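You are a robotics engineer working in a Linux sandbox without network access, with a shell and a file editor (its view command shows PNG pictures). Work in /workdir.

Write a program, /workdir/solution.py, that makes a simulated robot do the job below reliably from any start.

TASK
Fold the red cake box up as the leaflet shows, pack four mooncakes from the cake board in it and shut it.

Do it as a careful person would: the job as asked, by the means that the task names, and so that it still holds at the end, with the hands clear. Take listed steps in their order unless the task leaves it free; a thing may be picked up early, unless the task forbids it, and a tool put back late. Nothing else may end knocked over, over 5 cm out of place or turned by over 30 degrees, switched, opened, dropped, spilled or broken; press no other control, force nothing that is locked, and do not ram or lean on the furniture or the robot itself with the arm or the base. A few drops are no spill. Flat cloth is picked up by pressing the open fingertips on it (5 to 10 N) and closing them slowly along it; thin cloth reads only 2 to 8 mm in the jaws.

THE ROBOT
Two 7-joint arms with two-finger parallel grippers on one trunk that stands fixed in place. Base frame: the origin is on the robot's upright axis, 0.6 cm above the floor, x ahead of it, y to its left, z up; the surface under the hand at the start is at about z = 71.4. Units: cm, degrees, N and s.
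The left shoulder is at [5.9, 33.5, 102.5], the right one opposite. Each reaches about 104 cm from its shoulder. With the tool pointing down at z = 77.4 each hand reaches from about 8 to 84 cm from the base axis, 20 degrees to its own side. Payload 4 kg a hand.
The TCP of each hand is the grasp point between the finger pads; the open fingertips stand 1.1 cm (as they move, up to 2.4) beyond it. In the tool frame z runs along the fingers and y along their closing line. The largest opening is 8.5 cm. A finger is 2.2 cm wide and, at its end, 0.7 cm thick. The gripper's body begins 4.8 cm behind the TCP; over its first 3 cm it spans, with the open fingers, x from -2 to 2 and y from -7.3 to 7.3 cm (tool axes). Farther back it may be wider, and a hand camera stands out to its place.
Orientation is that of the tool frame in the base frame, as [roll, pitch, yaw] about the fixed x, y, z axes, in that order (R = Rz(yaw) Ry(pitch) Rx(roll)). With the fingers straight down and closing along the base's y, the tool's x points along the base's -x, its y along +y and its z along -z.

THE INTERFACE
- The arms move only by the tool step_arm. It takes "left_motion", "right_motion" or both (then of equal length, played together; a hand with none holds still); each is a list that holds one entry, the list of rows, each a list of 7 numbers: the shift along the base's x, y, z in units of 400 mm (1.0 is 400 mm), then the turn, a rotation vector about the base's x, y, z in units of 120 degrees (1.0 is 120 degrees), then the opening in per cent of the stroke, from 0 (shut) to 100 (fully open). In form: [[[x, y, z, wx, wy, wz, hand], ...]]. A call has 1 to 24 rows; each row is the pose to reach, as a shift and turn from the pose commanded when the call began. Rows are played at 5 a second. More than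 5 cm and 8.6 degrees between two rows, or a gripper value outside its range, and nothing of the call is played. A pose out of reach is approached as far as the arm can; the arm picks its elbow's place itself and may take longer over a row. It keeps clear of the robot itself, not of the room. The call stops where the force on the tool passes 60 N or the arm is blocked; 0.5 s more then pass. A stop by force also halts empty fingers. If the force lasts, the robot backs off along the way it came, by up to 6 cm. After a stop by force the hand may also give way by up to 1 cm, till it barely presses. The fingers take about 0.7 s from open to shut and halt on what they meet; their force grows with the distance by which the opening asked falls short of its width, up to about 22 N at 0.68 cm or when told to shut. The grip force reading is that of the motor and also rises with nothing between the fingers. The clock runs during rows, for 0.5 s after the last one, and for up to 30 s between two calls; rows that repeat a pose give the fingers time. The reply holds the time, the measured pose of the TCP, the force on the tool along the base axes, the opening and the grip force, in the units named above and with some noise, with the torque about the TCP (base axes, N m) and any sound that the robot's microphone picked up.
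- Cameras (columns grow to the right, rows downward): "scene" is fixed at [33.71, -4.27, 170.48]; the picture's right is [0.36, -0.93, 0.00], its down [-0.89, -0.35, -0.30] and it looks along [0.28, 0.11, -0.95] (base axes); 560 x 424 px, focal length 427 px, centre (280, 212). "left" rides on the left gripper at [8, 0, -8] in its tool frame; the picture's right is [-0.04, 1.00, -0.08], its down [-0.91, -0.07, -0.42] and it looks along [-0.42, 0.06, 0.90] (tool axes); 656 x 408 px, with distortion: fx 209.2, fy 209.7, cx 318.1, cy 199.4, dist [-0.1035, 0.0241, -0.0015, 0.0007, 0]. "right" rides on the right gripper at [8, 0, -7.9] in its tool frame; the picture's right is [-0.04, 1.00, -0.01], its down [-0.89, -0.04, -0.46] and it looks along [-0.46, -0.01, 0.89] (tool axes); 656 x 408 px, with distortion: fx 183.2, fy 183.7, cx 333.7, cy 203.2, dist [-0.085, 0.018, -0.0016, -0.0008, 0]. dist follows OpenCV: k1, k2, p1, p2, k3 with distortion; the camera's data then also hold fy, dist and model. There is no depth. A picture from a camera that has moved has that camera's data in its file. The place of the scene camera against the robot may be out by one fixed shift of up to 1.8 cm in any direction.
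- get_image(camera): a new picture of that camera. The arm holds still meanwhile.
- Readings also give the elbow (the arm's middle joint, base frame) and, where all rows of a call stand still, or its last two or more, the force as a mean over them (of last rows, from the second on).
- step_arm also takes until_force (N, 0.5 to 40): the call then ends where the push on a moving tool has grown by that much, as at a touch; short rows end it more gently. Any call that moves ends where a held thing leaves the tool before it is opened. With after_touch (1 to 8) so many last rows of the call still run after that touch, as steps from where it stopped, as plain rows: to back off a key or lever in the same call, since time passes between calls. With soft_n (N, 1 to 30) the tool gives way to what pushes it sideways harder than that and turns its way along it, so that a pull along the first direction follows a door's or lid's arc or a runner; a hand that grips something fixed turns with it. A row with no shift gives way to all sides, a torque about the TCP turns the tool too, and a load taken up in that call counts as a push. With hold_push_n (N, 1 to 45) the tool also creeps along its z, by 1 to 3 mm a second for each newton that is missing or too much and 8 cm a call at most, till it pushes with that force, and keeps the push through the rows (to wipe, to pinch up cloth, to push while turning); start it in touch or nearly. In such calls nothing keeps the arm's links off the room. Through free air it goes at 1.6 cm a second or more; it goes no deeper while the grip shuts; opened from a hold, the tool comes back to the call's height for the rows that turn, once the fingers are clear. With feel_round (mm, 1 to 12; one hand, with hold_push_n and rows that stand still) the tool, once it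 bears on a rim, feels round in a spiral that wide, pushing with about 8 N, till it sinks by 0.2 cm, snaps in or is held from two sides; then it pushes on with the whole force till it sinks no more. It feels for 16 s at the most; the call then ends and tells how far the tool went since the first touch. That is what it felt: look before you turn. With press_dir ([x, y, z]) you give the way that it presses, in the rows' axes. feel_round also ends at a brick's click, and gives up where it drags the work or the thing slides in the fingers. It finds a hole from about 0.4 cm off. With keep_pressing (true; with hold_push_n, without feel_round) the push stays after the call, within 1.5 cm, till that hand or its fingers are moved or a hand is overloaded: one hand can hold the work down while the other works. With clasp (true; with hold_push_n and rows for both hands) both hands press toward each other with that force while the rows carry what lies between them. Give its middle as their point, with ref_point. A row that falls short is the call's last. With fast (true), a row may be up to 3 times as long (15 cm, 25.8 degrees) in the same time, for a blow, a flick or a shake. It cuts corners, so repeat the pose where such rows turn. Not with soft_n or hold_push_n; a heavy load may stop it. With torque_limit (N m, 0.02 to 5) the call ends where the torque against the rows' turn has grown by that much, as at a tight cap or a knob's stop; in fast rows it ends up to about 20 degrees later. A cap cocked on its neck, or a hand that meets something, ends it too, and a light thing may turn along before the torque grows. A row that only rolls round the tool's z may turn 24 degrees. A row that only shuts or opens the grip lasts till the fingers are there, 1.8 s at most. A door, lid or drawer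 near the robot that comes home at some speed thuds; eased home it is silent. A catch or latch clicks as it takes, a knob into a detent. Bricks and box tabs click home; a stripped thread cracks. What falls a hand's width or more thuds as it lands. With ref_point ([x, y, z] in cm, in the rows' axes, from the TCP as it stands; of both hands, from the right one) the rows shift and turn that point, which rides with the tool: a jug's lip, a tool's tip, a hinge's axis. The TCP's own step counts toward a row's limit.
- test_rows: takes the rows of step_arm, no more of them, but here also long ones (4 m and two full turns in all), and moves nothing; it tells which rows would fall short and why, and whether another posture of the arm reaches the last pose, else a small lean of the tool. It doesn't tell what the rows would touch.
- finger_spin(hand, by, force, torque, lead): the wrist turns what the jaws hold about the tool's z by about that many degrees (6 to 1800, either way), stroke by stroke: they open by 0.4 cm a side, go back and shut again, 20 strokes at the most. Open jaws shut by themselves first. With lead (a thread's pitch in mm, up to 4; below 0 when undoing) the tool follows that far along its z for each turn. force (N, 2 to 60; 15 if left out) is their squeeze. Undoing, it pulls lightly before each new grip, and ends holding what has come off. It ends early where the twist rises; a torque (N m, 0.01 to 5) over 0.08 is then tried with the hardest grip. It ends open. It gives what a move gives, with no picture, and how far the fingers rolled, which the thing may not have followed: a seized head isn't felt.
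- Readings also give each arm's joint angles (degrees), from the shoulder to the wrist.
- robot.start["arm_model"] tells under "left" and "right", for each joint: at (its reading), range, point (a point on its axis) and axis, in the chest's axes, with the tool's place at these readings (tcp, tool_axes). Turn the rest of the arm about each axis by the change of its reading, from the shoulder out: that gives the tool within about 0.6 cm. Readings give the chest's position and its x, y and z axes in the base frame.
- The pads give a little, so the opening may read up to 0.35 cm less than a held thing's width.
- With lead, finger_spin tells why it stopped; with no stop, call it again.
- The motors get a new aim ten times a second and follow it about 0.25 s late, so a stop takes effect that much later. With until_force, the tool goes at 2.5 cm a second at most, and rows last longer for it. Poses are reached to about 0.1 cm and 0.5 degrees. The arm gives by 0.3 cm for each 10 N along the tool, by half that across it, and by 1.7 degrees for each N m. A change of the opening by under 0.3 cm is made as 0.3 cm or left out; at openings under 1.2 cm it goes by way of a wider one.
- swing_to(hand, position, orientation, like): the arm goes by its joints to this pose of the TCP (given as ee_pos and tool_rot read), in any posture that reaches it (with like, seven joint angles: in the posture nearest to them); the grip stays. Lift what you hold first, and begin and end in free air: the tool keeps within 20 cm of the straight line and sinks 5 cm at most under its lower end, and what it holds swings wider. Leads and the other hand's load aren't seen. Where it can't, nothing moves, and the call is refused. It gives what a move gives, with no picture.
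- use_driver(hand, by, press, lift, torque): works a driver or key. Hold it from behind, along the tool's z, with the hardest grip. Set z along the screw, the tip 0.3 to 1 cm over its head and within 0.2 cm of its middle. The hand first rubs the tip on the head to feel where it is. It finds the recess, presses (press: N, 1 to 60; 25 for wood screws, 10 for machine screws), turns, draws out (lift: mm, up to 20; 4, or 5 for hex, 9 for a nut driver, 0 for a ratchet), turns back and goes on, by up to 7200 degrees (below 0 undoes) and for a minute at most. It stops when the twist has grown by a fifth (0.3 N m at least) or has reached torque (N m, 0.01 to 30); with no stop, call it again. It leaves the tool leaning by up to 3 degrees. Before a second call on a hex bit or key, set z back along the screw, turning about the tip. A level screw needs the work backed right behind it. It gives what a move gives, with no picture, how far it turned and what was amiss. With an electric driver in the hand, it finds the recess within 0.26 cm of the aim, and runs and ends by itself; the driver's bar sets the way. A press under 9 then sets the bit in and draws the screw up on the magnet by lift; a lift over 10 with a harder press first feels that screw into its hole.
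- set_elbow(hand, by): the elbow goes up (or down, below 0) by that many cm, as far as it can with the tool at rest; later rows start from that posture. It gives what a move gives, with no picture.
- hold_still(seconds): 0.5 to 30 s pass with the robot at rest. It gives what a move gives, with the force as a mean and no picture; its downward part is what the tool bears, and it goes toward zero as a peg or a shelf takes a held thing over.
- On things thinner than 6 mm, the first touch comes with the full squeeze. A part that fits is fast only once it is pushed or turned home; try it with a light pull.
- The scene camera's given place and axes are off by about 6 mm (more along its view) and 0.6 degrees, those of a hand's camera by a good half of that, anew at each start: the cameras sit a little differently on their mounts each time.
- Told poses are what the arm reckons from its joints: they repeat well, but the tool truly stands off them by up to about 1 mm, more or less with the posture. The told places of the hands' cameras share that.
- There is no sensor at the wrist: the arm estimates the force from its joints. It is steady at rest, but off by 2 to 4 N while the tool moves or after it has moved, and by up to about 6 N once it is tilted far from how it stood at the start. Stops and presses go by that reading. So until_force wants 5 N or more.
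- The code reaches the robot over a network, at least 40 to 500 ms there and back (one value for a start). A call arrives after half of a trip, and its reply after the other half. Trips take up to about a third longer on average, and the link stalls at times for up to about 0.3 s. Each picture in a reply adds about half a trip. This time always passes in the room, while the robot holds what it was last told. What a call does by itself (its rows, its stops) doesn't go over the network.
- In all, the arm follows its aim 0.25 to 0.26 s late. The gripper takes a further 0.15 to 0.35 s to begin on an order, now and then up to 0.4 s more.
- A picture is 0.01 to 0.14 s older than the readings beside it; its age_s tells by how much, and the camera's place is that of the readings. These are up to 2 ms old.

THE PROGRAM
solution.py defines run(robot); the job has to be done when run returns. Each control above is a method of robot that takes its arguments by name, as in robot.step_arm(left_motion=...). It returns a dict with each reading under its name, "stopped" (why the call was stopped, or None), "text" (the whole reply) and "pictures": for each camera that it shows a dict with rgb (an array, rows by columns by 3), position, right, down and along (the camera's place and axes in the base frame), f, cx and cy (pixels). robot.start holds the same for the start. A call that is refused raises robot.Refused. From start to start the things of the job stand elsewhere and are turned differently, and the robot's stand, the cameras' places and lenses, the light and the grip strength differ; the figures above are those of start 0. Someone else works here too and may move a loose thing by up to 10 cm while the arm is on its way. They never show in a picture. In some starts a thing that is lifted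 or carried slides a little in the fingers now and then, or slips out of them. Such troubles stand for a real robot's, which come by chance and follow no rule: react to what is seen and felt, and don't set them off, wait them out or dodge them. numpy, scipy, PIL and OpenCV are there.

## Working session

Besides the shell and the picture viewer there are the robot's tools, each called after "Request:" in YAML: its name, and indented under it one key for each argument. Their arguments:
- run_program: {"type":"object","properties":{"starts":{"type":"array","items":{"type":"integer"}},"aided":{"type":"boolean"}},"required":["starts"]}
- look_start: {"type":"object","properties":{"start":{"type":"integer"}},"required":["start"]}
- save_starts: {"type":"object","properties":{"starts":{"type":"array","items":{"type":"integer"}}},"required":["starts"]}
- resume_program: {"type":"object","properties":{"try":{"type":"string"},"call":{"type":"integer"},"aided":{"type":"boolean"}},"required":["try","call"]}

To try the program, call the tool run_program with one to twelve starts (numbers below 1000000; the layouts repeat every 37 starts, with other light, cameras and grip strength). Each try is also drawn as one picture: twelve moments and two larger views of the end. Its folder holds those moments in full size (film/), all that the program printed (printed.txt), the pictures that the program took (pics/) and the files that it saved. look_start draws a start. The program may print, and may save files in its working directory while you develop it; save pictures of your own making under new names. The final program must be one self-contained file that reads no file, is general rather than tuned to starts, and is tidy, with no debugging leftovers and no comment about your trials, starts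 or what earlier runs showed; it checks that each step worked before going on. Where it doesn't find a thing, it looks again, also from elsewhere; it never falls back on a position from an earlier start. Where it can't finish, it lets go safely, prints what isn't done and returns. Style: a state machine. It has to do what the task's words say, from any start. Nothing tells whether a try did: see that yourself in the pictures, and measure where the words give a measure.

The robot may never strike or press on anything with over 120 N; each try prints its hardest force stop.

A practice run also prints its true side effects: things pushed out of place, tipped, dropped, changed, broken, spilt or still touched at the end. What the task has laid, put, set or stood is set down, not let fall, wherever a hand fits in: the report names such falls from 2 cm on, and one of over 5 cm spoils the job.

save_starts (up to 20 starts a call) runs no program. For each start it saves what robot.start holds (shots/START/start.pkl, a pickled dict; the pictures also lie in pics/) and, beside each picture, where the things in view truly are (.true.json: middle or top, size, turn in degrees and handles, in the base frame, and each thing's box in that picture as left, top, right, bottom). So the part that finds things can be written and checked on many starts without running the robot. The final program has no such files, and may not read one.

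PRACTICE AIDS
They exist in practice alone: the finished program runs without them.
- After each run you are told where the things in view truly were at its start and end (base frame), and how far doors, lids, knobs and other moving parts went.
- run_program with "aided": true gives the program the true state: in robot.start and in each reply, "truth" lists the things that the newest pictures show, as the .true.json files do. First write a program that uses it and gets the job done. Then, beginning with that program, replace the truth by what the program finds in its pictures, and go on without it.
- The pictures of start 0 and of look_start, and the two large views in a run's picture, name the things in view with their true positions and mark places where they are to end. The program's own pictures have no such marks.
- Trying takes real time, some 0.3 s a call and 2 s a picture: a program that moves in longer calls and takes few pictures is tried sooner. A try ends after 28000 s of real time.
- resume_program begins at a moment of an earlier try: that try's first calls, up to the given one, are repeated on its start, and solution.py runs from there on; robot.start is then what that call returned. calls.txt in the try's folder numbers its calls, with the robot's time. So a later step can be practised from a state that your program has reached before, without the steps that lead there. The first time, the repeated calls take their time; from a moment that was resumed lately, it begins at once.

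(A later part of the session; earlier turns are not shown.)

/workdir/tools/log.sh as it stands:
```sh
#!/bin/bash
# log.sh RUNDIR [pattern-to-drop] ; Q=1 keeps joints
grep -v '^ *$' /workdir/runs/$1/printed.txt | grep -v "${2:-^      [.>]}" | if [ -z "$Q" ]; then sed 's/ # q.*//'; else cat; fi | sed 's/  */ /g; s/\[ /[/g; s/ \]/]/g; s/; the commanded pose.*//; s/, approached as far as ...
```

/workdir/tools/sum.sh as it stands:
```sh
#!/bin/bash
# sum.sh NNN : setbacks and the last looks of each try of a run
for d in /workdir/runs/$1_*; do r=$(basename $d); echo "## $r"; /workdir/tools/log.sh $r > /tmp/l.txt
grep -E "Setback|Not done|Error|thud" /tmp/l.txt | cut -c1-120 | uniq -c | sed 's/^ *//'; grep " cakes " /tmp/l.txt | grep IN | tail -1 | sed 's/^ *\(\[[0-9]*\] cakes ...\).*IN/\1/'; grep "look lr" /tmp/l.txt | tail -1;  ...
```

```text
truly, at the start (base frame, cm): red cake box middle [48.6, 13.6, 71.5], turned -68.0 degrees; mooncake middle [60.2, -27.2, 73.7], turned -43.0 degrees; red cake box inside top [48.8, 13.6, 71.7], turned -68.0 degrees; mooncake middle [64.2, -16.8, 73.7], turned 169.0 degrees; mooncake middle [56.8, -14.0, 73.7], turned -164.0 degrees; mooncake middle [51.1, -24.5, 73.7], turned -104.0 degrees; cake board middle [57.7, -20.8, 71.9], turned -20.0 degrees; red cake box back wall middle [58.2, 17.4, 71.5], turned to -0.0 degrees (shut 90.0, open 0.0); red cake box right side middle [52.3, 4.5, 71.5], turned to 0.0 degrees (shut 90.0, open 0.0); red cake box left side middle [45.0, 22.7, 71.5], turned to 0.0 degrees (shut 90.0, open 0.0); red cake box right back ear middle [61.8, 8.3, 71.5], turned to 0.0 degrees (shut 90.0, open 0.0); red cake box left back ear middle [54.5, 26.5, 71.5], turned to 0.0 degrees (shut 90.0, open 0.0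); red cake box front wall middle [39.0, 9.7, 71.5], turned to -0.0 degrees (shut 90.0, open 0.0); red cake box lid middle [67.3, 21.1, 71.5], turned to 0.0 degrees (shut 90.0, open 0.0); red cake box wall top middle [36.7, 8.8, 71.5], turned to 0.0 degrees (shut 90.0, open 0.0); red cake box right front ear middle [42.5, 0.6, 71.5], turned to -0.0 degrees (shut 90.0, open 0.0)
truly, at the end (base frame, cm): red cake box middle [46.3, 8.9, 71.5], turned -86.0 degrees; red cake box inside top [46.5, 8.9, 71.7], turned -86.0 degrees; red cake box left lid wing middle [46.2, 16.0, 74.1], turned to 93.1 degrees (shut 90.0, open 0.0); red cake box left side middle [45.8, 16.5, 73.7], turned to 90.1 degrees (shut 90.0, open 0.0); red cake box right lid wing middle [47.2, 1.8, 74.1], turned to 92.3 degrees (shut 90.0, open 0.0); red cake box right side middle [46.8, 1.4, 73.7], turned to 91.7 degrees (shut 90.0, open 0.0); cake board middle [57.7, -20.8, 71.9], turned -20.0 degrees; red cake box lid middle [47.0, 9.0, 75.8], turned to 93.3 degrees (shut 90.0, open 0.0); red cake box wall top middle [38.5, 8.4, 75.8], turned to 89.5 degrees (shut 90.0, open 0.0); red cake box lid flap middle [39.3, 8.4, 74.0], turned to 86.2 degrees (shut 90.0, open 0.0); red cake box inner wall middle [38.8, 8.4, 73.7], turned to 89.5 degrees (shut 90.0, open 0.0); red cake box front wall middle [38.1, 8.4, 73.7], turned to 89.3 degrees (shut 90.0, open 0.0); red cake box back wall middle [54.5, 9.5, 73.7], turned to 87.1 degrees (shut 90.0, open 0.0)
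truly, parts that move: red cake box back wall turns from 90 (shut) to 0 (open) degrees: -0 at the start, -0.7 to 90.6 on the way, 87.1 at the end; red cake box right side turns from 90 (shut) to 0 (open) degrees: 0 at the start, 0 to 152.8 on the way, 91.7 at the end; red cake box left side turns from 90 (shut) to 0 (open) degrees: 0 at the start, 0 to 155.3 on the way, 90.1 at the end; red cake box right back ear turns from 90 (shut) to 0 (open) degrees: 0 at the start, -52.5 to 160.3 on the way, 89.4 at the end; red cake box left back ear turns from 90 (shut) to 0 (open) degrees: 0 at the start, -61 to 158.1 on the way, 89.3 at the end; red cake box front wall turns from 90 (shut) to 0 (open) degrees: -0 at the start, -0.1 to 90.7 on the way, 89.3 at the end; red cake box lid turns from 90 (shut) to 0 (open) degrees: 0 at the start, -0.9 to 93.3 on the way, 93.3 at the end; red cake box wall top turns from 90 (shut) to 0 (open) degrees: 0 at the start, 0 to 93.7 on the way, 89.5 at the end

start 51: the program ran to its end; ended at 1051 s after 550 calls; force stops 0; side effects: none; picture: runs/071_start51/film.png
truly, at the start (base frame, cm): red cake box middle [49.0, 17.5, 73.0], turned 39.0 degrees; mooncake middle [74.1, -9.8, 75.4], turned -135.0 degrees; red cake box inside top [48.9, 17.6, 73.2], turned 39.0 degrees; mooncake middle [66.6, -16.1, 75.4], turned 43.0 degrees; mooncake middle [64.5, -8.2, 75.4], turned -112.0 degrees; mooncake middle [70.3, -1.9, 75.4], turned -38.0 degrees; red cake box left side middle [41.4, 11.3, 73.0], turned to 0.0 degrees (shut 90.0, open 0.0); red cake box left back ear middle [34.9, 19.2, 73.0], turned to 0.0 degrees (shut 90.0, open 0.0); red cake box back wall middle [42.5, 25.5, 73.0], turned to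 -0.0 degrees (shut 90.0, open 0.0); red cake box left front ear middle [48.1, 3.1, 73.0], turned to -0.0 degrees (shut 90.0, open 0.0); red cake box front wall middle [55.6, 9.5, 73.0], turned to -0.0 degrees (shut 90.0, open 0.0); red cake box right side middle [56.6, 23.7, 73.0], turned to 0.0 degrees (shut 90.0, open 0.0); red cake box wall top middle [57.1, 7.6, 73.0], turned to -0.0 degrees (shut 90.0, open 0.0); red cake box right back ear middle [50.1, 31.6, 73.0], turned to 0.0 degrees (shut 90.0, open 0.0); red cake box inner wall middle [58.7, 5.7, 73.0], turned to 0.0 degrees (shut 90.0, open 0.0); red cake box left lid wing middle [29.3, 27.7, 73.0], turned to 0.0 degrees (shut 90.0, open 0.0)
truly, at the end (base frame, cm): red cake box middle [46.0, 11.0, 73.0], turned -80.0 degrees; red cake box inside top [46.2, 11.1, 73.2], turned -80.0 degrees; red cake box left lid wing middle [45.2, 18.0, 75.7], turned to 95.8 degrees (shut 90.0, open 0.0); red cake box left side middle [44.7, 18.6, 75.2], turned to 90.3 degrees (shut 90.0, open 0.0); red cake box right lid wing middle [47.6, 4.0, 75.7], turned to 89.1 degrees (shut 90.0, open 0.0); red cake box right side middle [47.3, 3.5, 75.2], turned to 89.1 degrees (shut 90.0, open 0.0); red cake box lid middle [46.7, 11.2, 77.3], turned to 92.2 degrees (shut 90.0, open 0.0); red cake box wall top middle [38.3, 9.7, 77.3], turned to 87.9 degrees (shut 90.0, open 0.0); red cake box lid flap middle [39.1, 9.8, 75.6], turned to 87.4 degrees (shut 90.0, open 0.0); red cake box inner wall middle [38.7, 9.8, 75.2], turned to 91.2 degrees (shut 90.0, open 0.0); red cake box front wall middle [38.0, 9.7, 75.2], turned to 89.3 degrees (shut 90.0, open 0.0); red cake box back wall middle [54.2, 12.4, 75.2], turned to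 87.9 degrees (shut 90.0, open 0.0); cake board middle [69.2, -9.4, 73.5], turned -57.0 degrees
truly, parts that move: red cake box left side turns from 90 (shut) to 0 (open) degrees: 0 at the start, 0 to 156.6 on the way, 90.3 at the end; red cake box left back ear turns from 90 (shut) to 0 (open) degrees: 0 at the start, -65.2 to 157.1 on the way, 89.5 at the end; red cake box back wall turns from 90 (shut) to 0 (open) degrees: -0 at the start, -0.8 to 90.6 on the way, 87.9 at the end; red cake box left front ear turns from 90 (shut) to 0 (open) degrees: -0 at the start, -65.2 to 157.1 on the way, 89.5 at the end; red cake box front wall turns from 90 (shut) to 0 (open) degrees: -0 at the start, -0.1 to 91 on the way, 89.3 at the end; red cake box right side turns from 90 (shut) to 0 (open) degrees: 0 at the start, 0 to 152.8 on the way, 89.1 at the end; red cake box wall top turns from 90 (shut) to 0 (open) degrees: -0 at the start, -0 to 91.6 on the way, 87.9 at the end; red cake box right back ear turns from 90 (shut) to 0 (open) degrees: 0 at the start, -52.3 to 159.1 on the way, 89.4 at the end

start 52: the program ran to its end; ended at 871 s after 470 calls; force stops 0; side effects: none; picture: runs/071_start52/film.png
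truly, at the start (base frame, cm): red cake box middle [53.7, 18.7, 72.9], turned -61.0 degrees; mooncake middle [58.8, -10.7, 75.1], turned 23.0 degrees; red cake box inside top [53.8, 18.7, 73.0], turned -61.0 degrees; mooncake middle [54.5, -16.5, 75.1], turned -153.0 degrees; mooncake middle [60.1, -19.4, 75.1], turned 116.0 degrees; mooncake middle [67.5, -9.9, 75.1], turned -42.0 degrees; red cake box front wall middle [44.7, 13.6, 72.9], turned to -0.0 degrees (shut 90.0, open 0.0); red cake box left side middle [48.9, 27.2, 72.9], turned to 0.0 degrees (shut 90.0, open 0.0); cake board middle [61.0, -14.1, 73.3], turned -120.0 degrees; red cake box wall top middle [42.5, 12.4, 72.9], turned to 0.0 degrees (shut 90.0, open 0.0); red cake box right side middle [58.5, 10.1, 72.9], turned to 0.0 degrees (shut 90.0, open 0.0); red cake box left front ear middle [39.7, 22.1, 72.9], turned to -0.0 degrees (shut 90.0, open 0.0); red cake box back wall middle [62.7, 23.7, 72.9], turned to -0.0 degrees (shut 90.0, open 0.0); red cake box inner wall middle [40.4, 11.2, 72.9], turned to 0.0 degrees (shut 90.0, open 0.0); red cake box right front ear middle [49.3, 5.0, 72.9], turned to -0.0 degrees (shut 90.0, open 0.0); red cake box left back ear middle [57.9, 32.2, 72.9], turned to 0.0 degrees (shut 90.0, open 0.0)
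truly, at the end (base frame, cm): red cake box middle [46.1, 11.0, 72.9], turned -81.0 degrees; red cake box inside top [46.3, 11.0, 73.0], turned -81.0 degrees; red cake box left lid wing middle [45.4, 18.1, 75.4], turned to 92.0 degrees (shut 90.0, open 0.0); red cake box left side middle [44.9, 18.6, 75.0], turned to 90.0 degrees (shut 90.0, open 0.0); red cake box right side middle [47.4, 3.4, 75.0], turned to 89.3 degrees (shut 90.0, open 0.0); red cake box right lid wing middle [47.8, 3.9, 75.4], turned to 88.7 degrees (shut 90.0, open 0.0); red cake box wall top middle [38.4, 9.7, 77.2], turned to 87.0 degrees (shut 90.0, open 0.0); red cake box lid middle [46.8, 11.1, 77.1], turned to 93.5 degrees (shut 90.0, open 0.0); cake board middle [60.9, -14.1, 73.3], turned -120.0 degrees; red cake box lid flap middle [39.2, 9.9, 75.3], turned to 86.0 degrees (shut 90.0, open 0.0); red cake box inner wall middle [38.8, 9.8, 75.1], turned to 92.0 degrees (shut 90.0, open 0.0); red cake box front wall middle [38.1, 9.7, 75.0], turned to 89.3 degrees (shut 90.0, open 0.0); red cake box back wall middle [54.3, 12.4, 75.0], turned to 87.1 degrees (shut 90.0, open 0.0)
truly, parts that move: red cake box front wall turns from 90 (shut) to 0 (open) degrees: -0 at the start, -0.1 to 90.7 on the way, 89.3 at the end; red cake box left side turns from 90 (shut) to 0 (open) degrees: 0 at the start, 0 to 150.9 on the way, 90 at the end; red cake box wall top turns from 90 (shut) to 0 (open) degrees: 0 at the start, 0 to 90.9 on the way, 87 at the end; red cake box right side turns from 90 (shut) to 0 (open) degrees: 0 at the start, 0 to 148.1 on the way, 89.3 at the end; red cake box left front ear turns from 90 (shut) to 0 (open) degrees: -0 at the start, -45.4 to 160.2 on the way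, 89.5 at the end; red cake box back wall turns from 90 (shut) to 0 (open) degrees: -0 at the start, -0.7 to 90.6 on the way, 87.1 at the end; red cake box inner wall turns from 90 (shut) to 0 (open) degrees: 0 at the start, 0 to 130.2 on the way, 92 at the end; red cake box right front ear turns from 90 (shut) to 0 (open) degrees: -0 at the start, -34.3 to 157.1 on the way, 89.5 at the end

start 54: the program ran to its end; ended at 947 s after 452 calls; force stops 0; side effects: none; picture: runs/071_start54/film.png
truly, at the start (base frame, cm): red cake box middle [47.8, -0.9, 72.0], turned -66.0 degrees; mooncake middle [47.7, -30.3, 74.3], turned 81.0 degrees; red cake box inside top [48.0, -0.9, 72.1], turned -66.0 degrees; mooncake middle [54.2, -28.4, 74.3], turned -63.0 degrees; mooncake middle [51.4, -40.0, 74.3], turned 77.0 degrees; mooncake middle [58.1, -37.9, 74.3], turned -26.0 degrees; cake board middle [53.1, -35.4, 72.4], turned -169.0 degrees; red cake box front wall middle [38.4, -5.2, 72.0], turned to -0.0 degrees (shut 90.0, open 0.0); red cake box wall top middle [36.1, -6.2, 72.0], turned to -0.0 degrees (shut 90.0, open 0.0); red cake box inner wall middle [33.9, -7.2, 72.0], turned to 0.0 degrees (shut 90.0, open 0.0); red cake box left front ear middle [34.2, 3.7, 72.0], turned to -0.0 degrees (shut 90.0, open 0.0); red cake box right front ear middle [42.2, -14.2, 72.0], turned to -0.0 degrees (shut 90.0, open 0.0); red cake box left side middle [43.8, 8.0, 72.0], turned to 0.0 degrees (shut 90.0, open 0.0); red cake box right side middle [51.8, -9.9, 72.0], turned to 0.0 degrees (shut 90.0, open 0.0); red cake box back wall middle [57.2, 3.3, 72.0], turned to -0.0 degrees (shut 90.0, open 0.0); red cake box left back ear middle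 [53.2, 12.2, 72.0], turned to 0.0 degrees (shut 90.0, open 0.0)
truly, at the end (base frame, cm): red cake box inside top [54.6, 0.6, 72.1], turned -89.0 degrees; red cake box left side middle [54.3, 8.2, 74.1], turned to 90.7 degrees (shut 90.0, open 0.0); red cake box left lid wing middle [54.7, 7.7, 74.5], turned to 92.8 degrees (shut 90.0, open 0.0); red cake box right lid wing middle [55.0, -6.5, 74.5], turned to 93.0 degrees (shut 90.0, open 0.0); red cake box right side middle [54.6, -7.0, 74.1], turned to 91.7 degrees (shut 90.0, open 0.0); cake board middle [53.1, -35.4, 72.4], turned -169.0 degrees; red cake box lid middle [55.1, 0.6, 76.2], turned to 93.5 degrees (shut 90.0, open 0.0); red cake box wall top middle [46.6, 0.4, 76.3], turned to 85.8 degrees (shut 90.0, open 0.0); red cake box lid flap middle [47.4, 0.4, 74.4], turned to 86.0 degrees (shut 90.0, open 0.0); red cake box inner wall middle [47.0, 0.4, 74.2], turned to 93.2 degrees (shut 90.0, open 0.0); red cake box front wall middle [46.2, 0.4, 74.1], turned to 89.3 degrees (shut 90.0, open 0.0); red cake box back wall middle [62.7, 0.7, 74.1], turned to 87.1 degrees (shut 90.0, open 0.0)
truly, parts that move: red cake box front wall turns from 90 (shut) to 0 (open) degrees: -0 at the start, -0.1 to 90.8 on the way, 89.3 at the end; red cake box wall top turns from 90 (shut) to 0 (open) degrees: -0 at the start, -0 to 89.5 on the way, 85.8 at the end; red cake box inner wall turns from 90 (shut) to 0 (open) degrees: 0 at the start, 0 to 139.4 on the way, 93.2 at the end; red cake box left front ear turns from 90 (shut) to 0 (open) degrees: -0 at the start, -61.6 to 160 on the way, 89.6 at the end; red cake box right front ear turns from 90 (shut) to 0 (open) degrees: -0 at the start, -60 to 155.7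 on the way, 89.6 at the end; red cake box left side turns from 90 (shut) to 0 (open) degrees: 0 at the start, 0 to 155.4 on the way, 90.7 at the end; red cake box right side turns from 90 (shut) to 0 (open) degrees: 0 at the start, 0 to 155 on the way, 91.7 at the end; red cake box back wall turns from 90 (shut) to 0 (open) degrees: -0 at the start, -0.1 to 90.6 on the way, 87.1 at the end

start 55: the program ran to its end; ended at 1069 s after 493 calls; force stops 0; side effects: none; picture: runs/071_start55/film.png
truly, at the start (base frame, cm): red cake box middle [55.1, 5.8, 72.1], turned -116.0 degrees; mooncake middle [64.8, -29.5, 74.4], turned -26.0 degrees; red cake box inside top [55.2, 5.8, 72.3], turned -116.0 degrees; mooncake middle [53.8, -31.3, 74.4], turned 52.0 degrees; mooncake middle [61.1, -22.9, 74.4], turned 24.0 degrees; mooncake middle [51.8, -24.7, 74.4], turned 12.0 degrees; red cake box front wall middle [45.8, 10.5, 72.1], turned to -0.0 degrees (shut 90.0, open 0.0); red cake box left side middle [59.5, 14.6, 72.1], turned to 0.0 degrees (shut 90.0, open 0.0); red cake box wall top middle [43.6, 11.6, 72.1], turned to -0.0 degrees (shut 90.0, open 0.0); red cake box left front ear middle [50.0, 19.3, 72.1], turned to -0.0 degrees (shut 90.0, open 0.0); red cake box inner wall middle [41.4, 12.7, 72.1], turned to 0.0 degrees (shut 90.0, open 0.0); red cake box right side middle [50.7, -2.9, 72.1], turned to 0.0 degrees (shut 90.0, open 0.0); red cake box back wall middle [64.3, 1.2, 72.1], turned to -0.0 degrees (shut 90.0, open 0.0); red cake box right front ear middle [41.3, 1.8, 72.1], turned to -0.0 degrees (shut 90.0, open 0.0); red cake box left back ear middle [68.6, 10.0, 72.1], turned to 0.0 degrees (shut 90.0, open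 0.0); red cake box right back ear middle [59.9, -7.5, 72.1], turned to 0.0 degrees (shut 90.0, open 0.0)
truly, at the end (base frame, cm): red cake box inside top [51.7, 4.7, 72.3], turned -87.0 degrees; red cake box left lid wing middle [51.6, 11.8, 74.7], turned to 92.8 degrees (shut 90.0, open 0.0); red cake box left side middle [51.1, 12.3, 74.3], turned to 90.3 degrees (shut 90.0, open 0.0); red cake box right lid wing middle [52.4, -2.4, 74.7], turned to 92.6 degrees (shut 90.0, open 0.0); red cake box right side middle [52.0, -2.9, 74.3], turned to 91.6 degrees (shut 90.0, open 0.0); cake board middle [58.1, -27.1, 72.6], turned 9.0 degrees; red cake box lid middle [52.3, 4.7, 76.4], turned to 93.3 degrees (shut 90.0, open 0.0); red cake box wall top middle [43.7, 4.2, 76.5], turned to 85.9 degrees (shut 90.0, open 0.0); red cake box lid flap middle [44.5, 4.3, 74.6], turned to 86.2 degrees (shut 90.0, open 0.0); red cake box inner wall middle [44.1, 4.3, 74.4], turned to 93.1 degrees (shut 90.0, open 0.0); red cake box front wall middle [43.4, 4.2, 74.3], turned to 89.3 degrees (shut 90.0, open 0.0); red cake box back wall middle [59.8, 5.2, 74.3], turned to 87.1 degrees (shut 90.0, open 0.0)
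truly, parts that move: red cake box front wall turns from 90 (shut) to 0 (open) degrees: -0 at the start, -0.1 to 90.7 on the way, 89.3 at the end; red cake box left side turns from 90 (shut) to 0 (open) degrees: 0 at the start, 0 to 152.9 on the way, 90.3 at the end; red cake box wall top turns from 90 (shut) to 0 (open) degrees: -0 at the start, -0 to 90.1 on the way, 85.9 at the end; red cake box left front ear turns from 90 (shut) to 0 (open) degrees: -0 at the start, -52.7 to 157.2 on the way, 89.5 at the end; red cake box inner wall turns from 90 (shut) to 0 (open) degrees: 0 at the start, 0 to 137.5 on the way, 93.1 at the end; red cake box right side turns from 90 (shut) to 0 (open) degrees: 0 at the start, 0 to 154.8 on the way, 91.6 at the end; red cake box back wall turns from 90 (shut) to 0 (open) degrees: -0 at the start, -0.5 to 90.6 on the way, 87.1 at the end; red cake box right front ear turns from 90 (shut) to 0 (open) degrees: -0 at the start, -59.3 to 156.4 on the way, 89.6 at the end

start 56: the program ran to its end; ended at 149 s after 74 calls; force stops 0; side effects: none; picture: runs/071_start56/film.png
truly, at the start (base frame, cm): red cake box middle [50.7, 28.6, 71.2], turned -40.0 degrees; mooncake middle [60.1, -12.8, 73.5], turned -153.0 degrees; red cake box inside top [50.8, 28.8, 71.3], turned -40.0 degrees; mooncake middle [53.3, 1.6, 73.5], turned -74.0 degrees; mooncake middle [59.5, -4.2, 73.5], turned 59.0 degrees; mooncake middle [49.9, -8.4, 73.5], turned 18.0 degrees; cake board middle [56.0, -5.8, 71.6], turned -103.0 degrees; red cake box front wall middle [44.0, 20.8, 71.2], turned to -0.0 degrees (shut 90.0, open 0.0); red cake box wall top middle [42.4, 18.9, 71.2], turned to -0.0 degrees (shut 90.0, open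 0.0); red cake box right side middle [58.2, 22.3, 71.2], turned to 0.0 degrees (shut 90.0, open 0.0); red cake box right front ear middle [51.3, 14.3, 71.2], turned to -0.0 degrees (shut 90.0, open 0.0); red cake box inner wall middle [40.8, 17.0, 71.2], turned to 0.0 degrees (shut 90.0, open 0.0); red cake box left side middle [43.2, 35.0, 71.2], turned to 0.0 degrees (shut 90.0, open 0.0); red cake box left front ear middle [36.4, 26.9, 71.2], turned to -0.0 degrees (shut 90.0, open 0.0); red cake box back wall middle [57.3, 36.5, 71.2], turned to -0.0 degrees (shut 90.0, open 0.0); red cake box right back ear middle [64.8, 30.2, 71.2], turned to 0.0 degrees (shut 90.0, open 0.0)
truly, at the end (base frame, cm): red cake box middle [50.7, 28.6, 71.2], turned -40.0 degrees; red cake box inside top [50.8, 28.8, 71.3], turned -40.0 degrees; mooncake middle [53.3, 1.6, 73.5], turned -74.0 degrees; mooncake middle [59.5, -4.2, 73.5], turned 59.0 degrees; mooncake middle [49.9, -8.4, 73.5], turned 18.0 degrees; red cake box back wall middle [57.3, 36.5, 71.2], turned to -0.0 degrees (shut 90.0, open 0.0); red cake box right back ear middle [64.8, 30.2, 71.2], turned to 0.0 degrees (shut 90.0, open 0.0); red cake box left back ear middle [49.8, 42.8, 71.2], turned to 0.0 degrees (shut 90.0, open 0.0); red cake box right side middle [58.2, 22.3, 71.2], turned to 0.0 degrees (shut 90.0, open 0.0); red cake box left side middle [43.2, 35.0, 71.2], turned to 0.0 degrees (shut 90.0, open 0.0); red cake box lid middle [63.7, 44.0, 71.2], turned to 0.0 degrees (shut 90.0, open 0.0); red cake box front wall middle [44.0, 20.8, 71.2], turned to 0.0 degrees (shut 90.0, open 0.0); red cake box right lid wing middle [70.6, 38.5, 71.2], turned to 0.0 degrees (shut 90.0, open 0.0); red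 cake box left lid wing middle [57.1, 49.9, 71.2], turned to 0.0 degrees (shut 90.0, open 0.0); red cake box wall top middle [42.4, 18.9, 71.2], turned to -0.0 degrees (shut 90.0, open 0.0); red cake box right front ear middle [51.3, 14.3, 71.2], turned to 0.0 degrees (shut 90.0, open 0.0)
truly, parts that move: red cake box front wall turns from 90 (shut) to 0 (open) degrees: -0 at the start, -0 to -0 on the way, 0 at the end; red cake box wall top turns from 90 (shut) to 0 (open) degrees: -0 at the start, -0 to -0 on the way, -0 at the end; red cake box right side turns from 90 (shut) to 0 (open) degrees: 0 at the start, 0 to 0 on the way, 0 at the end; red cake box right front ear turns from 90 (shut) to 0 (open) degrees: -0 at the start, -0 to -0 on the way, 0 at the end; red cake box inner wall turns from 90 (shut) to 0 (open) degrees: 0 at the start, 0 to 0 on the way, -0 at the end; red cake box left side turns from 90 (shut) to 0 (open) degrees: 0 at the start, 0 to 0 on the way, 0 at the end; red cake box left front ear turns from 90 (shut) to 0 (open) degrees: -0 at the start, -0 to -0 on the way, 0 at the end; red cake box back wall turns from 90 (shut) to 0 (open) degrees: -0 at the start, -0 to -0 on the way, -0 at the end

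start 57: the program ran to its end; ended at 891 s after 491 calls; force stops 0; side effects: none; picture: runs/071_start57/film.png
truly, at the start (base frame, cm): red cake box middle [56.3, 16.8, 72.2], turned -64.0 degrees; mooncake middle [63.4, -8.1, 74.7], turned -156.0 degrees; red cake box inside top [56.4, 16.9, 72.4], turned -64.0 degrees; mooncake middle [64.9, -15.5, 74.7], turned -2.0 degrees; mooncake middle [55.5, -13.2, 74.7], turned 67.0 degrees; mooncake middle [56.1, -5.2, 74.7], turned 60.0 degrees; red cake box wall top middle [44.7, 11.2, 72.2], turned to 0.0 degrees (shut 90.0, open 0.0); red cake box front wall middle [47.0, 12.3, 72.2], turned to -0.0 degrees (shut 90.0, open 0.0); red cake box inner wall middle [42.5, 10.1, 72.2], turned to 0.0 degrees (shut 90.0, open 0.0); red cake box left front ear middle [42.5, 21.0, 72.2], turned to -0.0 degrees (shut 90.0, open 0.0); cake board middle [60.4, -10.8, 72.7], turned -172.0 degrees; red cake box left side middle [52.0, 25.6, 72.2], turned to 0.0 degrees (shut 90.0, open 0.0); red cake box right front ear middle [51.1, 3.4, 72.2], turned to -0.0 degrees (shut 90.0, open 0.0); red cake box right side middle [60.5, 7.9, 72.2], turned to 0.0 degrees (shut 90.0, open 0.0); red cake box back wall middle [65.6, 21.3, 72.2], turned to -0.0 degrees (shut 90.0, open 0.0); red cake box left back ear middle [61.2, 30.1, 72.2], turned to 0.0 degrees (shut 90.0, open 0.0)
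truly, at the end (base frame, cm): red cake box inside top [47.1, 12.1, 72.4], turned -86.0 degrees; red cake box left lid wing middle [46.9, 19.2, 74.8], turned to 92.3 degrees (shut 90.0, open 0.0); red cake box left side middle [46.4, 19.7, 74.4], turned to 90.1 degrees (shut 90.0, open 0.0); red cake box right side middle [47.4, 4.5, 74.4], turned to 89.7 degrees (shut 90.0, open 0.0); red cake box right lid wing middle [47.8, 5.0, 74.8], turned to 91.8 degrees (shut 90.0, open 0.0); cake board middle [60.4, -10.8, 72.7], turned -172.0 degrees; red cake box lid middle [47.6, 12.1, 76.4], turned to 93.7 degrees (shut 90.0, open 0.0); red cake box wall top middle [39.1, 11.6, 76.6], turned to 85.7 degrees (shut 90.0, open 0.0); red cake box lid flap middle [39.9, 11.6, 74.6], turned to 85.8 degrees (shut 90.0, open 0.0); red cake box inner wall middle [39.5, 11.6, 74.4], turned to 93.3 degrees (shut 90.0, open 0.0); red cake box front wall middle [38.7, 11.5, 74.4], turned to 89.3 degrees (shut 90.0, open 0.0); red cake box back wall middle [55.2, 12.7, 74.4], turned to 87.1 degrees (shut 90.0, open 0.0)
truly, parts that move: red cake box wall top turns from 90 (shut) to 0 (open) degrees: 0 at the start, 0 to 89.4 on the way, 85.7 at the end; red cake box front wall turns from 90 (shut) to 0 (open) degrees: -0 at the start, -0.1 to 90.7 on the way, 89.3 at the end; red cake box inner wall turns from 90 (shut) to 0 (open) degrees: 0 at the start, 0 to 135.5 on the way, 93.3 at the end; red cake box left front ear turns from 90 (shut) to 0 (open) degrees: -0 at the start, -52.7 to 158.2 on the way, 89.5 at the end; red cake box left side turns from 90 (shut) to 0 (open) degrees: 0 at the start, 0 to 152.9 on the way, 90.1 at the end; red cake box right front ear turns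 from 90 (shut) to 0 (open) degrees: -0 at the start, -58.8 to 157.2 on the way, 89.5 at the end; red cake box right side turns from 90 (shut) to 0 (open) degrees: 0 at the start, 0 to 154.6 on the way, 89.7 at the end; red cake box back wall turns from 90 (shut) to 0 (open) degrees: -0 at the start, -0.5 to 90.6 on the way, 87.1 at the end

start 58: the program ran to its end; ended at 1168 s after 595 calls; force stops 0; side effects: mooncake broken; mooncake broken; mooncake broken; picture: runs/071_start58/film.png
truly, at the start (base frame, cm): red cake box middle [53.5, 0.3, 71.7], turned -69.0 degrees; mooncake middle [49.8, -31.0, 74.1], turned 31.0 degrees; red cake box inside top [53.7, 0.4, 71.8], turned -69.0 degrees; mooncake middle [47.7, -20.6, 74.1], turned 11.0 degrees; mooncake middle [59.9, -28.0, 74.1], turned -124.0 degrees; mooncake middle [57.5, -21.7, 74.1], turned -175.0 degrees; red cake box front wall middle [43.9, -3.4, 71.7], turned to -0.0 degrees (shut 90.0, open 0.0); red cake box left front ear middle [40.2, 5.7, 71.7], turned to -0.0 degrees (shut 90.0, open 0.0); red cake box left side middle [50.0, 9.5, 71.7], turned to 0.0 degrees (shut 90.0, open 0.0); red cake box wall top middle [41.5, -4.3, 71.7], turned to -0.0 degrees (shut 90.0, open 0.0); red cake box inner wall middle [39.3, -5.2, 71.7], turned to 0.0 degrees (shut 90.0, open 0.0); red cake box right front ear middle [47.2, -12.6, 71.7], turned to -0.0 degrees (shut 90.0, open 0.0); red cake box right side middle [57.0, -8.8, 71.7], turned to 0.0 degrees (shut 90.0, open 0.0); red cake box left back ear middle [59.6, 13.1, 71.7], turned to 0.0 degrees (shut 90.0, open 0.0); red cake box back wall middle [63.1, 4.0, 71.7], turned to -0.0 degrees (shut 90.0, open 0.0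); red cake box right back ear middle [66.6, -5.1, 71.7], turned to 0.0 degrees (shut 90.0, open 0.0)
truly, at the end (base frame, cm): red cake box middle [52.1, 6.8, 71.7], turned -90.0 degrees; mooncake middle [55.7, 9.6, 72.7], turned 22.0 degrees; red cake box inside top [52.3, 6.8, 71.8], turned -90.0 degrees; mooncake middle [55.8, 3.5, 73.1], turned 155.0 degrees; mooncake middle [59.9, -27.9, 74.1], turned -124.0 degrees; mooncake middle [49.8, -31.0, 74.1], turned 31.0 degrees; cake board middle [54.2, -24.3, 72.1], turned -88.0 degrees; red cake box right lid wing middle [69.4, -0.3, 80.0], turned to 91.6 degrees (shut 90.0, open 0.0); red cake box right side middle [52.1, -0.8, 73.8], turned to 91.6 degrees (shut 90.0, open 0.0); red cake box right back ear middle [59.9, 1.6, 73.7], turned to 90.5 degrees (shut 90.0, open 0.0); red cake box left side middle [52.1, 14.4, 73.8], turned to 90.7 degrees (shut 90.0, open 0.0); red cake box left lid wing middle [69.4, 14.0, 80.0], turned to 92.1 degrees (shut 90.0, open 0.0); red cake box wall top middle [44.2, 6.7, 76.0], turned to 90.3 degrees (shut 90.0, open 0.0); red cake box lid middle [70.1, 6.8, 78.4], turned to -0.4 degrees (shut 90.0, open 0.0); red cake box left back ear middle [59.9, 12.0, 73.8], turned to 89.6 degrees (shut 90.0, open 0.0); red cake box back wall middle [62.0, 6.8, 72.9], turned to 34.7 degrees (shut 90.0, open 0.0)
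truly, parts that move: red cake box front wall turns from 90 (shut) to 0 (open) degrees: -0 at the start, -0.1 to 91 on the way, 89.3 at the end; red cake box left front ear turns from 90 (shut) to 0 (open) degrees: -0 at the start, -64.5 to 159 on the way, 89.6 at the end; red cake box left side turns from 90 (shut) to 0 (open) degrees: 0 at the start, 0 to 156.3 on the way, 90.7 at the end; red cake box wall top turns from 90 (shut) to 0 (open) degrees: -0 at the start, -0 to 93.8 on the way, 90.3 at the end; red cake box inner wall turns from 90 (shut) to 0 (open) degrees: 0 at the start, 0 to 136.9 on the way, 88.8 at the end; red cake box right front ear turns from 90 (shut) to 0 (open) degrees: -0 at the start, -52.5 to 159.4 on the way, 89.6 at the end; red cake box right side turns from 90 (shut) to 0 (open) degrees: 0 at the start, 0 to 152.8 on the way, 91.6 at the end; red cake box left back ear turns from 90 (shut) to 0 (open) degrees: 0 at the start, -64.4 to 158.5 on the way, 89.6 at the end

start 59: the program ran to its end; ended at 748 s after 376 calls; force stops 0; side effects: none; picture: runs/071_start59/film.png
truly, at the start (base frame, cm): red cake box middle [42.4, 16.8, 72.7], turned -63.0 degrees; mooncake middle [59.0, -12.9, 75.0], turned -167.0 degrees; red cake box inside top [42.5, 16.8, 72.8], turned -63.0 degrees; mooncake middle [47.4, -21.2, 75.0], turned 109.0 degrees; mooncake middle [58.8, -21.7, 75.0], turned -94.0 degrees; mooncake middle [50.2, -11.3, 75.0], turned 164.0 degrees; red cake box right back ear middle [55.9, 12.7, 72.7], turned to 0.0 degrees (shut 90.0, open 0.0); red cake box back wall middle [51.6, 21.4, 72.7], turned to -0.0 degrees (shut 90.0, open 0.0); cake board middle [53.5, -16.4, 73.1],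 turned -92.0 degrees; red cake box right side middle [46.8, 8.0, 72.7], turned to 0.0 degrees (shut 90.0, open 0.0); red cake box right lid wing middle [64.6, 18.1, 72.7], turned to 0.0 degrees (shut 90.0, open 0.0); red cake box lid middle [60.3, 25.8, 72.7], turned to 0.0 degrees (shut 90.0, open 0.0); red cake box left back ear middle [47.1, 30.1, 72.7], turned to 0.0 degrees (shut 90.0, open 0.0); red cake box left side middle [37.9, 25.5, 72.7], turned to 0.0 degrees (shut 90.0, open 0.0); red cake box right front ear middle [37.4, 3.3, 72.7], turned to -0.0 degrees (shut 90.0, open 0.0); red cake box front wall middle [33.1, 12.1, 72.7], turned to -0.0 degrees (shut 90.0, open 0.0)
truly, at the end (base frame, cm): red cake box middle [45.2, 7.7, 72.7], turned -68.0 degrees; mooncake middle [59.0, -12.9, 75.0], turned -167.0 degrees; red cake box inside top [45.3, 7.8, 72.8], turned -68.0 degrees; mooncake middle [47.4, -21.2, 75.0], turned 109.0 degrees; mooncake middle [50.2, -11.3, 75.0], turned 164.0 degrees; cake box leaflet middle [91.6, 5.6, 85.8], turned -102.0 degrees; red cake box lid flap middle [67.8, 16.7, 85.8], turned to 44.9 degrees (shut 90.0, open 0.0); red cake box right lid wing middle [63.7, 7.4, 81.2], turned to 92.5 degrees (shut 90.0, open 0.0); red cake box lid middle [61.8, 14.3, 79.7], turned to -0.7 degrees (shut 90.0, open 0.0); red cake box left lid wing middle [58.5, 20.6, 81.2], turned to 93.0 degrees (shut 90.0, open 0.0); red cake box back wall middle [54.4, 11.4, 73.9], turned to 36.2 degrees (shut 90.0, open 0.0); red cake box right back ear middle [54.3, 5.8, 74.7], turned to 90.7 degrees (shut 90.0, open 0.0); red cake box left back ear middle [50.5, 15.4, 74.8], turned to 91.5 degrees (shut 90.0, open 0.0); red cake box left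 side middle [42.4, 14.8, 74.8], turned to 90.8 degrees (shut 90.0, open 0.0); red cake box right side middle [48.0, 0.7, 74.8], turned to 91.6 degrees (shut 90.0, open 0.0); red cake box wall top middle [37.9, 4.8, 77.0], turned to 91.5 degrees (shut 90.0, open 0.0)
truly, parts that move: red cake box right back ear turns from 90 (shut) to 0 (open) degrees: 0 at the start, -51.5 to 160.6 on the way, 90.7 at the end; red cake box back wall turns from 90 (shut) to 0 (open) degrees: -0 at the start, -0.6 to 80.4 on the way, 36.2 at the end; red cake box right side turns from 90 (shut) to 0 (open) degrees: 0 at the start, 0 to 152.5 on the way, 91.6 at the end; red cake box right lid wing turns from 90 (shut) to 0 (open) degrees: 0 at the start, 0 to 159.5 on the way, 92.5 at the end; red cake box lid turns from 90 (shut) to 0 (open) degrees: 0 at the start, -1.2 to 9.9 on the way, -0.7 at the end; red cake box left back ear turns from 90 (shut) to 0 (open) degrees: 0 at the start, -64.7 to 160.3 on the way, 91.5 at the end; red cake box left side turns from 90 (shut) to 0 (open) degrees: 0 at the start, 0 to 156.4 on the way, 90.8 at the end; red cake box right front ear turns from 90 (shut) to 0 (open) degrees: -0 at the start, -51.5 to 157.6 on the way, 89.6 at the end
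```

```bash
cd /workdir && W=300 tools/sum.sh 071
```

```text
## 071_start43
1 Setback at "fold one side up": the left side is not up
[463] cakes 4/4 [-3.2 3.4 1.6] [3.2 3.4 1.6] [-3.2 -3. 1.6] [3.2 -2.9 1.6]
 [490] look lr [48.5 10.1 -88.5] err [-0.22 0.06] -0.4 ag [0.95 0.94] ba=83/nan li=96/93 fl=90/nan 
## 071_start45
5 Setback at "pack the cakes": the cake has gone
1 Not done: pack the cakes; shut the lid
[386] cakes 0/4
 [338] look lr [50. 6.9 -86.] err [0.06 -0.03] -0.1 ag [0.93 0.88] 
## 071_start5
1 Setback at "fold one side up": the right side is not up
1 Setback at "pack the cakes": it slipped out of the fingers
[552] cakes 4/4 [-3. 3.4 1.7] [3.5 3.4 1.7] [-3. -3.2 1.7] [3.5 -3.3 1.7]
 [579] look lr [55. 10.2 -77.4] err [0.07 -0.04] 0.1 ag [1. 0.95] ba=84/nan li=95/93 fl=90/nan 
## 071_start50
1 Setback at "pack the cakes": there is no cake between the fingers
[477] cakes 4/4 [-3.3 3.6 1.6] [3.2 3.5 1.6] [-3.3 -2.8 1.6] [3.1 -2.8 1.6]
 [504] look lr [46.2 8.9 -86.5] err [0.03 -0.1] -0.2 ag [0.84 0.94] ba=84/nan li=95/93 fl=90/nan RW=65/92 
## 071_start51
1 Setback at "fold the left wing in": the left wing is not folded in
2 Setback at "pack the cakes": it slipped out of the fingers
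[523] cakes 4/4 [-3.2 3.4 1.7] [3.3 3.3 1.7] [-3.3 -2.9 1.7] [3.2 -3. 1.7]
 [550] look lr [46. 10.9 -80.3] err [0.1 -0.05] -0.1 ag [0.89 0.96] ba=85/nan li=95/92 fl=90/nan 
## 071_start52
[443] cakes 4/4 [-3.3 3.5 1.6] [3.2 3.5 1.6] [-3.3 -3. 1.6] [3.1 -2.9 1.6]
 [470] look lr [46.1 11. -80.9] err [-0.01 -0.] -0.3 ag [0.99 0.98] ba=84/nan li=96/94 fl=90/nan 
## 071_start54
[424] cakes 4/4 [-3.2 3.6 1.7] [3.3 3.5 1.7] [-3.1 -2.9 1.7] [3.3 -2.9 1.7]
 [452] look lr [54.3 0.7 -89.2] err [-0.12 -0.13] -0.4 ag [0.88 0.97] ba=83/nan li=96/94 fl=90/nan 
## 071_start55
1 Setback at "pack the cakes": it slipped out of the fingers
[466] cakes 4/4 [-3.1 3.4 1.7] [3.3 3.5 1.7] [-3.1 -3.1 1.7] [3.2 -3. 1.7]
 [493] look lr [51.4 4.8 -87.] err [-0.13 -0.15] -0.4 ag [0.98 0.93] ba=83/nan li=96/93 fl=90/nan 
## 071_start56
5 Setback at "map the table": the box has been moved
1 Not done: map the table; fold one side up; turn the box to the hands; fold the other side up; fold the right front ear i
## 071_start57
[464] cakes 4/4 [-3.3 3.5 1.7] [3.2 3.5 1.7] [-3.2 -2.8 1.7] [3.2 -2.9 1.7]
 [491] look lr [47. 12. -85.8] err [0.08 0.09] 0.4 ag [0.92 0.94] ba=83/nan li=95/94 fl=90/nan 
## 071_start58
5 Setback at "pack the cakes": there is no cake between the fingers
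1 Not done: pack the cakes; shut the lid
[564] cakes 2/4 [-3. 3.5 1.3] [3.1 3.6 1.7]
 [307] look lr [52. 6.7 -89.7] err [0.02 -0.05] 0.3 ag [0.86 0.89] ba=34/nan fl=80/nan 
## 071_start59
2 Setback at "pack the cakes": the cake has gone
1 Setback at "pack the cakes": something is in the way of the right hand
2 Setback at "pack the cakes": a pose is out of reach
1 Not done: pack the cakes; shut the lid
[371] cakes 1/4
 [313] look lr [45.2 10. -88.3] err [-0.02 -0.06] 0.6 ag [0.86 0.92] 
```

```bash
cd /workdir && cat tools/grips.py; for r in 5 43 58; do echo "## $r"; W=200 tools/log.sh 071_start$r | sed -n '/=== 19/,/=== 20/p' | grep -v "look\|===" | cut -c1-170 | head -22; done
```

```text
import sys,re,glob
for d in sorted(sum([glob.glob(f'/workdir/runs/{a}*') for a in sys.argv[1:]],[])):
    L=open(d+'/printed.txt').read().split('\n'); on=False; seq=[]; print('##',d.split('/')[-1]); shut=0
    for l in L:
        if l.startswith('==='): on='19 pack' in l
        if not on: continue
        if '!!' in l: seq.append('!!')
        m=re.match(r'\s+\.\[(\d+)\] r \[(.*?)\] give .* gap (\S+) (\S+)',l)
        if m:
            z=float(m[2].split()[2]); x=float(m[2].split()[0])
            if float(m[3])==0: shut=m[4]
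            if z<3.2 and abs(x)>8: seq.append(f'{m[3]}/{m[4]}')
            elif seq: print('  shut',shut,len(seq),' '.join(seq[-7:]),'->',m[3],m[4]); seq=[]
## 5
 [391] cakes 2/4 [-0.1 0.3 -0.2] dD-1.0 [0.7 -0.2 -0.7] dD-0.8 IN
 [393] cakes 3/4 [-0. 0.1 -0.2] dD-0.8 [-0.1 0. -0.2] dD-1.0 [-0.2 0.4 -0.2] dD-1.4 IN
 [395] cakes 4/4 [0.1 0.3 -0.2] dD-0.8 [0.1 0.3 -0.2] dD-0.6 [0.2 0.3 -0.2] dD-0.8 [0.1 0.2 -0.2] dD-0.6 IN
 [407] !! stopped in row 4 (right hand): the held thing left the tool
 [420] cakes 2/4 [-0.2 0.1 -0.1] dD-0.0 [0.5 -0.4 -0.7] dD-0.8 IN [-3. 3.5 1.7]
 [422] cakes 3/4 [-0.1 -0.1 -0.2] dD-0.9 [0. -0.1 -0.1] dD-0.5 [-0.2 0.3 -0.2] dD-1.5 IN [-3. 3.5 1.7]
 [424] cakes 3/4 [0.2 0.3 -0.2] dD-0.7 [0.1 0.3 -0.2] dD-0.7 [-0. 0.3 -0.2] dD-0.7 IN [-3. 3.5 1.7]
 [436] !! stopped in row 4 (right hand): the held thing left the tool
 [440] !! stopped in row 4 (right hand): the held thing left the tool
 [454] cakes 3/4 [-0.2 0.3 -0.1] dD-0.2 [-0.2 0.2 -0.1] dD0.0 [0.4 -0.4 -0.7] dD-0.8 IN [-3. 3.5 1.7] [3.5 3.4 1.7]
 [456] cakes 2/4 [0.1 -0. -0.1] dD-0.4 [-0.1 0.2 -0.1] dD-0.9 IN [-3. 3.5 1.7] [3.5 3.4 1.7]
 [458] cakes 1/4 [-0.2 0.5 -0.1] dD-1.1 IN [-3. 3.5 1.7] [3.5 3.4 1.7]
 [460] cakes 2/4 [-0.1 0.1 -0.1] dD-0.5 [0. 0.2 -0.1] dD-0.4 IN [-3. 3.5 1.7] [3.5 3.4 1.7]
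 [462] cakes 4/4 [-0. 0.1 -0.2] dD-1.0 [0.2 0. -0.2] dD-0.8 [0.1 -0. -0.1] dD-0.2 [0.1 -0. -0.1] dD-0.2 IN [-3. 3.5 1.7] [3.5 3.4 1.7]
 [464] cakes 2/4 [0.2 0.2 -0.2] dD-0.6 [0.2 0.2 -0.2] dD-0.5 IN [-3. 3.5 1.7] [3.5 3.4 1.7]
 [475] !! stopped in row 4 (right hand): the held thing left the tool
 [477] !! stopped in row 4 (right hand): the held thing left the tool
 [491] cakes 4/4 [0. 0.2 -0.1] dD-0.1 [-0.2 0.3 -0.1] dD-0.2 [-0.2 0.1 -0.1] dD0.1 [0.5 -0.4 -0.7] dD-0.8 IN [-3. 3.4 1.7] [3.5 3.4 1.7] [-3. -3.2 1.7]
 [493] cakes 3/4 [-0. -0.2 -0.1] dD-0.3 [0. -0.1 -0.1] dD-0.6 [-0.2 0.1 -0.1] dD-1.0 IN [-3. 3.4 1.7] [3.5 3.4 1.7] [-3. -3.2 1.7]
 [495] cakes 2/4 [-0.2 0.4 -0.1] dD-1.0 [-0. 0.1 -0.1] dD-0.6 IN [-3. 3.4 1.7] [3.5 3.4 1.7] [-3. -3.2 1.7]
 [497] cakes 3/4 [0.1 0.2 -0.1] dD-0.7 [-0.2 0.2 -0.1] dD-0.5 [-0.1 0.3 -0.1] dD-0.3 IN [-3. 3.4 1.7] [3.5 3.4 1.7] [-3. -3.2 1.7]
 [499] cakes 4/4 [-0. 0. -0.2] dD-0.8 [-0. -0.1 -0.1] dD-0.1 [-0.1 -0.1 -0.1] dD-0.2 [-0.3 -0.1 -0.1] dD0.1 IN [-3. 3.4 1.7] [3.5 3.4 1.7] [-3. -3.2 1.7]
## 43
 [330] cakes 0/4 IN
 [332] cakes 3/4 [0. -0. -0.1] dD-0.5 [0. 0. -0.1] dD-0.6 [-0. 0.1 -0.1] dD-0.7 IN
 [334] cakes 4/4 [-0. 0. -0.1] dD-0.6 [-0.1 0. -0.1] dD-0.8 [0. 0. -0.1] dD-0.6 [0. -0.1 -0.1] dD-0.8 IN
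 [360] cakes 1/4 [-0.1 0. -0.1] dD-0.0 IN [-3.2 3.5 1.6]
 [362] cakes 4/4 [0. -0.1 -0.1] dD-0.5 [0.1 -0.1 -0.1] dD-0.6 [0.1 0.1 -0.1] dD-0.6 [-0. 0. -0.1] dD-0.7 IN [-3.2 3.5 1.6]
 [364] cakes 3/4 [-0. 0. -0.1] dD-0.8 [0. 0. -0.1] dD-0.7 [-0.1 0.1 -0.1] dD-0.8 IN [-3.2 3.5 1.6]
 [390] cakes 2/4 [-0.1 0.1 -0.1] dD-0.1 [-0.1 -0.1 -0.1] dD-0.0 IN [-3.2 3.5 1.6] [3.2 3.4 1.6]
 [392] cakes 3/4 [0.1 -0. -0.1] dD-0.6 [0.1 0.1 -0.1] dD-0.5 [0.2 0.2 -0.1] dD-0.6 IN [-3.2 3.5 1.6] [3.2 3.4 1.6]
 [394] cakes 2/4 [0. -0. -0.1] dD-0.6 [-0.1 0.1 -0.1] dD-0.8 IN [-3.2 3.5 1.6] [3.2 3.4 1.6]
 [408] !! stopped in row 4 (right hand): the held thing left the tool
 [432] cakes 3/4 [-0. 0.1 -0.1] dD-0.1 [0.2 0. -0.1] dD-0.4 [-0.1 -0. -0.1] dD-0.0 IN [-3.2 3.4 1.6] [3.3 3.4 1.6] [-3.2 -3. 1.6]
 [434] cakes 3/4 [0.1 0.2 -0.1] dD-0.5 [0.1 0.3 -0.1] dD-0.6 [0.2 0.3 -0.1] dD-1.0 IN [-3.2 3.4 1.6] [3.3 3.4 1.6] [-3.2 -3. 1.6]
 [436] cakes 2/4 [-0. 0. -0.1] dD-0.6 [-0. 0.6 -0.1] dD-1.1 IN [-3.2 3.4 1.6] [3.3 3.4 1.6] [-3.2 -3. 1.6]
 [438] cakes 1/4 [-0. -0. -0.1] dD-0.6 IN [-3.2 3.4 1.6] [3.3 3.4 1.6] [-3.2 -3. 1.6]
 [463] cakes 4/4 [0. 0.1 -0.1] dD-0.1 [0. 0.1 -0.1] dD-0.1 [0.2 0.1 -0.1] dD-0.4 [-0. 0. -0.1] dD0.0 IN [-3.2 3.4 1.6] [3.2 3.4 1.6] [-3.2 -3. 1.6] [3.2 -2.9 1.6]
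## 58
 [311] cakes 0/4 IN
 [313] cakes 4/4 [-0.1 -0.1 -0.2] dD-0.6 [-0.1 -0.2 -0.2] dD-0.5 [-0.2 -0.2 -0.2] dD-0.5 [-0.1 -0.1 -0.2] dD-0.4 IN
 [315] cakes 4/4 [0. -0.1 -0.2] dD-0.4 [-0. -0. -0.2] dD-0.4 [0.1 -0.2 -0.2] dD-0.6 [-0.1 -0.3 -0.2] dD-0.5 IN
 [332] cakes 0/4 IN
 [334] cakes 4/4 [-0.2 -0.2 -0.2] dD-0.5 [-0.2 -0.2 -0.2] dD-0.6 [-0.1 0. 0.3] dD-0.5 [-0.2 -0.2 -0.2] dD-0.5 IN
 [336] cakes 4/4 [-0.4 -0.5 -0.6] dD-0.4 [-0. -0.1 -0.2] dD-0.4 [0.2 0.1 0.3] dD-0.8 [-0. 0. -0.2] dD-0.3 IN
 [359] cakes 1/4 [-0.1 0.1 0.4] dD-0.2 IN [-3. 3.5 1.3]
 [361] cakes 4/4 [-0.1 -0.1 -0.2] dD-0.5 [-0.1 -0.1 -0.2] dD-0.5 [-0.1 -0.1 -0.2] dD-0.6 [0. -0.1 0.4] dD-1.0 IN [-3. 3.5 1.3]
 [363] cakes 3/4 [-0. -0.1 -0.2] dD-0.5 [-0.2 -0.3 -0.2] dD-0.6 [-0. -0.1 -0.2] dD-0.4 IN [-3. 3.5 1.3]
 [377] !! stopped in row 4 (right hand): the held thing left the tool
 [402] cakes 2/4 [0. 0.1 -0.1] dD-0.4 [-0.2 0.1 0.4] dD-0.2 IN [-3. 3.5 1.3] [3.1 3.6 1.7]
 [404] cakes 4/4 [-0.1 -0. -0.2] dD-0.6 [-0.1 -0.1 -0.2] dD-0.5 [0.1 0.2 -0.1] dD-0.6 [0. -0.1 0.4] dD-1.0 IN [-3. 3.5 1.3] [3.1 3.6 1.7]
 [406] cakes 2/4 [-0.1 0. -0.2] dD-0.5 [-0.7 -0.4 -0.6] dD-0.4 IN [-3. 3.5 1.3] [3.1 3.6 1.7]
 [421] !! stopped in row 4 (right hand): the held thing left the tool
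 [433] !! stopped in row 4 (right hand): the held thing left the tool
Setback at "pack the cakes": there is no cake between the fingers
 [443] cakes 2/4 [-0.1 0.1 0.4] dD-0.1 [0.1 0.1 -0.1] dD-0.4 IN [-3. 3.5 1.3] [3.1 3.6 1.7]
 [445] cakes 4/4 [-0.1 -0.1 -0.2] dD-0.5 [-0.1 -0.1 -0.2] dD-1.3 [0.1 0.3 -0.1] dD-0.6 [-0. -0. 0.4] dD-0.9 IN [-3. 3.5 1.3] [3.1 3.6 1.7]
 [447] cakes 2/4 [-0.7 -0.3 -0.6] dD-0.4 [-0. -0.1 -0.2] dD-1.3 IN [-3. 3.5 1.3] [3.1 3.6 1.7]
Setback at "pack the cakes": there is no cake between the fingers
 [482] cakes 2/4 [0.1 0. -0.1] dD-0.4 [-0.2 0.1 0.4] dD-0.1 IN [-3. 3.5 1.3] [3.1 3.6 1.7]
 [484] cakes 4/4 [-0.1 -0.1 -0.2] dD-0.5 [-0.1 -0.1 -0.2] dD-1.3 [0.1 0.3 -0.1] dD-0.6 [0. -0. 0.4] dD-0.9 IN [-3. 3.5 1.3] [3.1 3.6 1.7]
```

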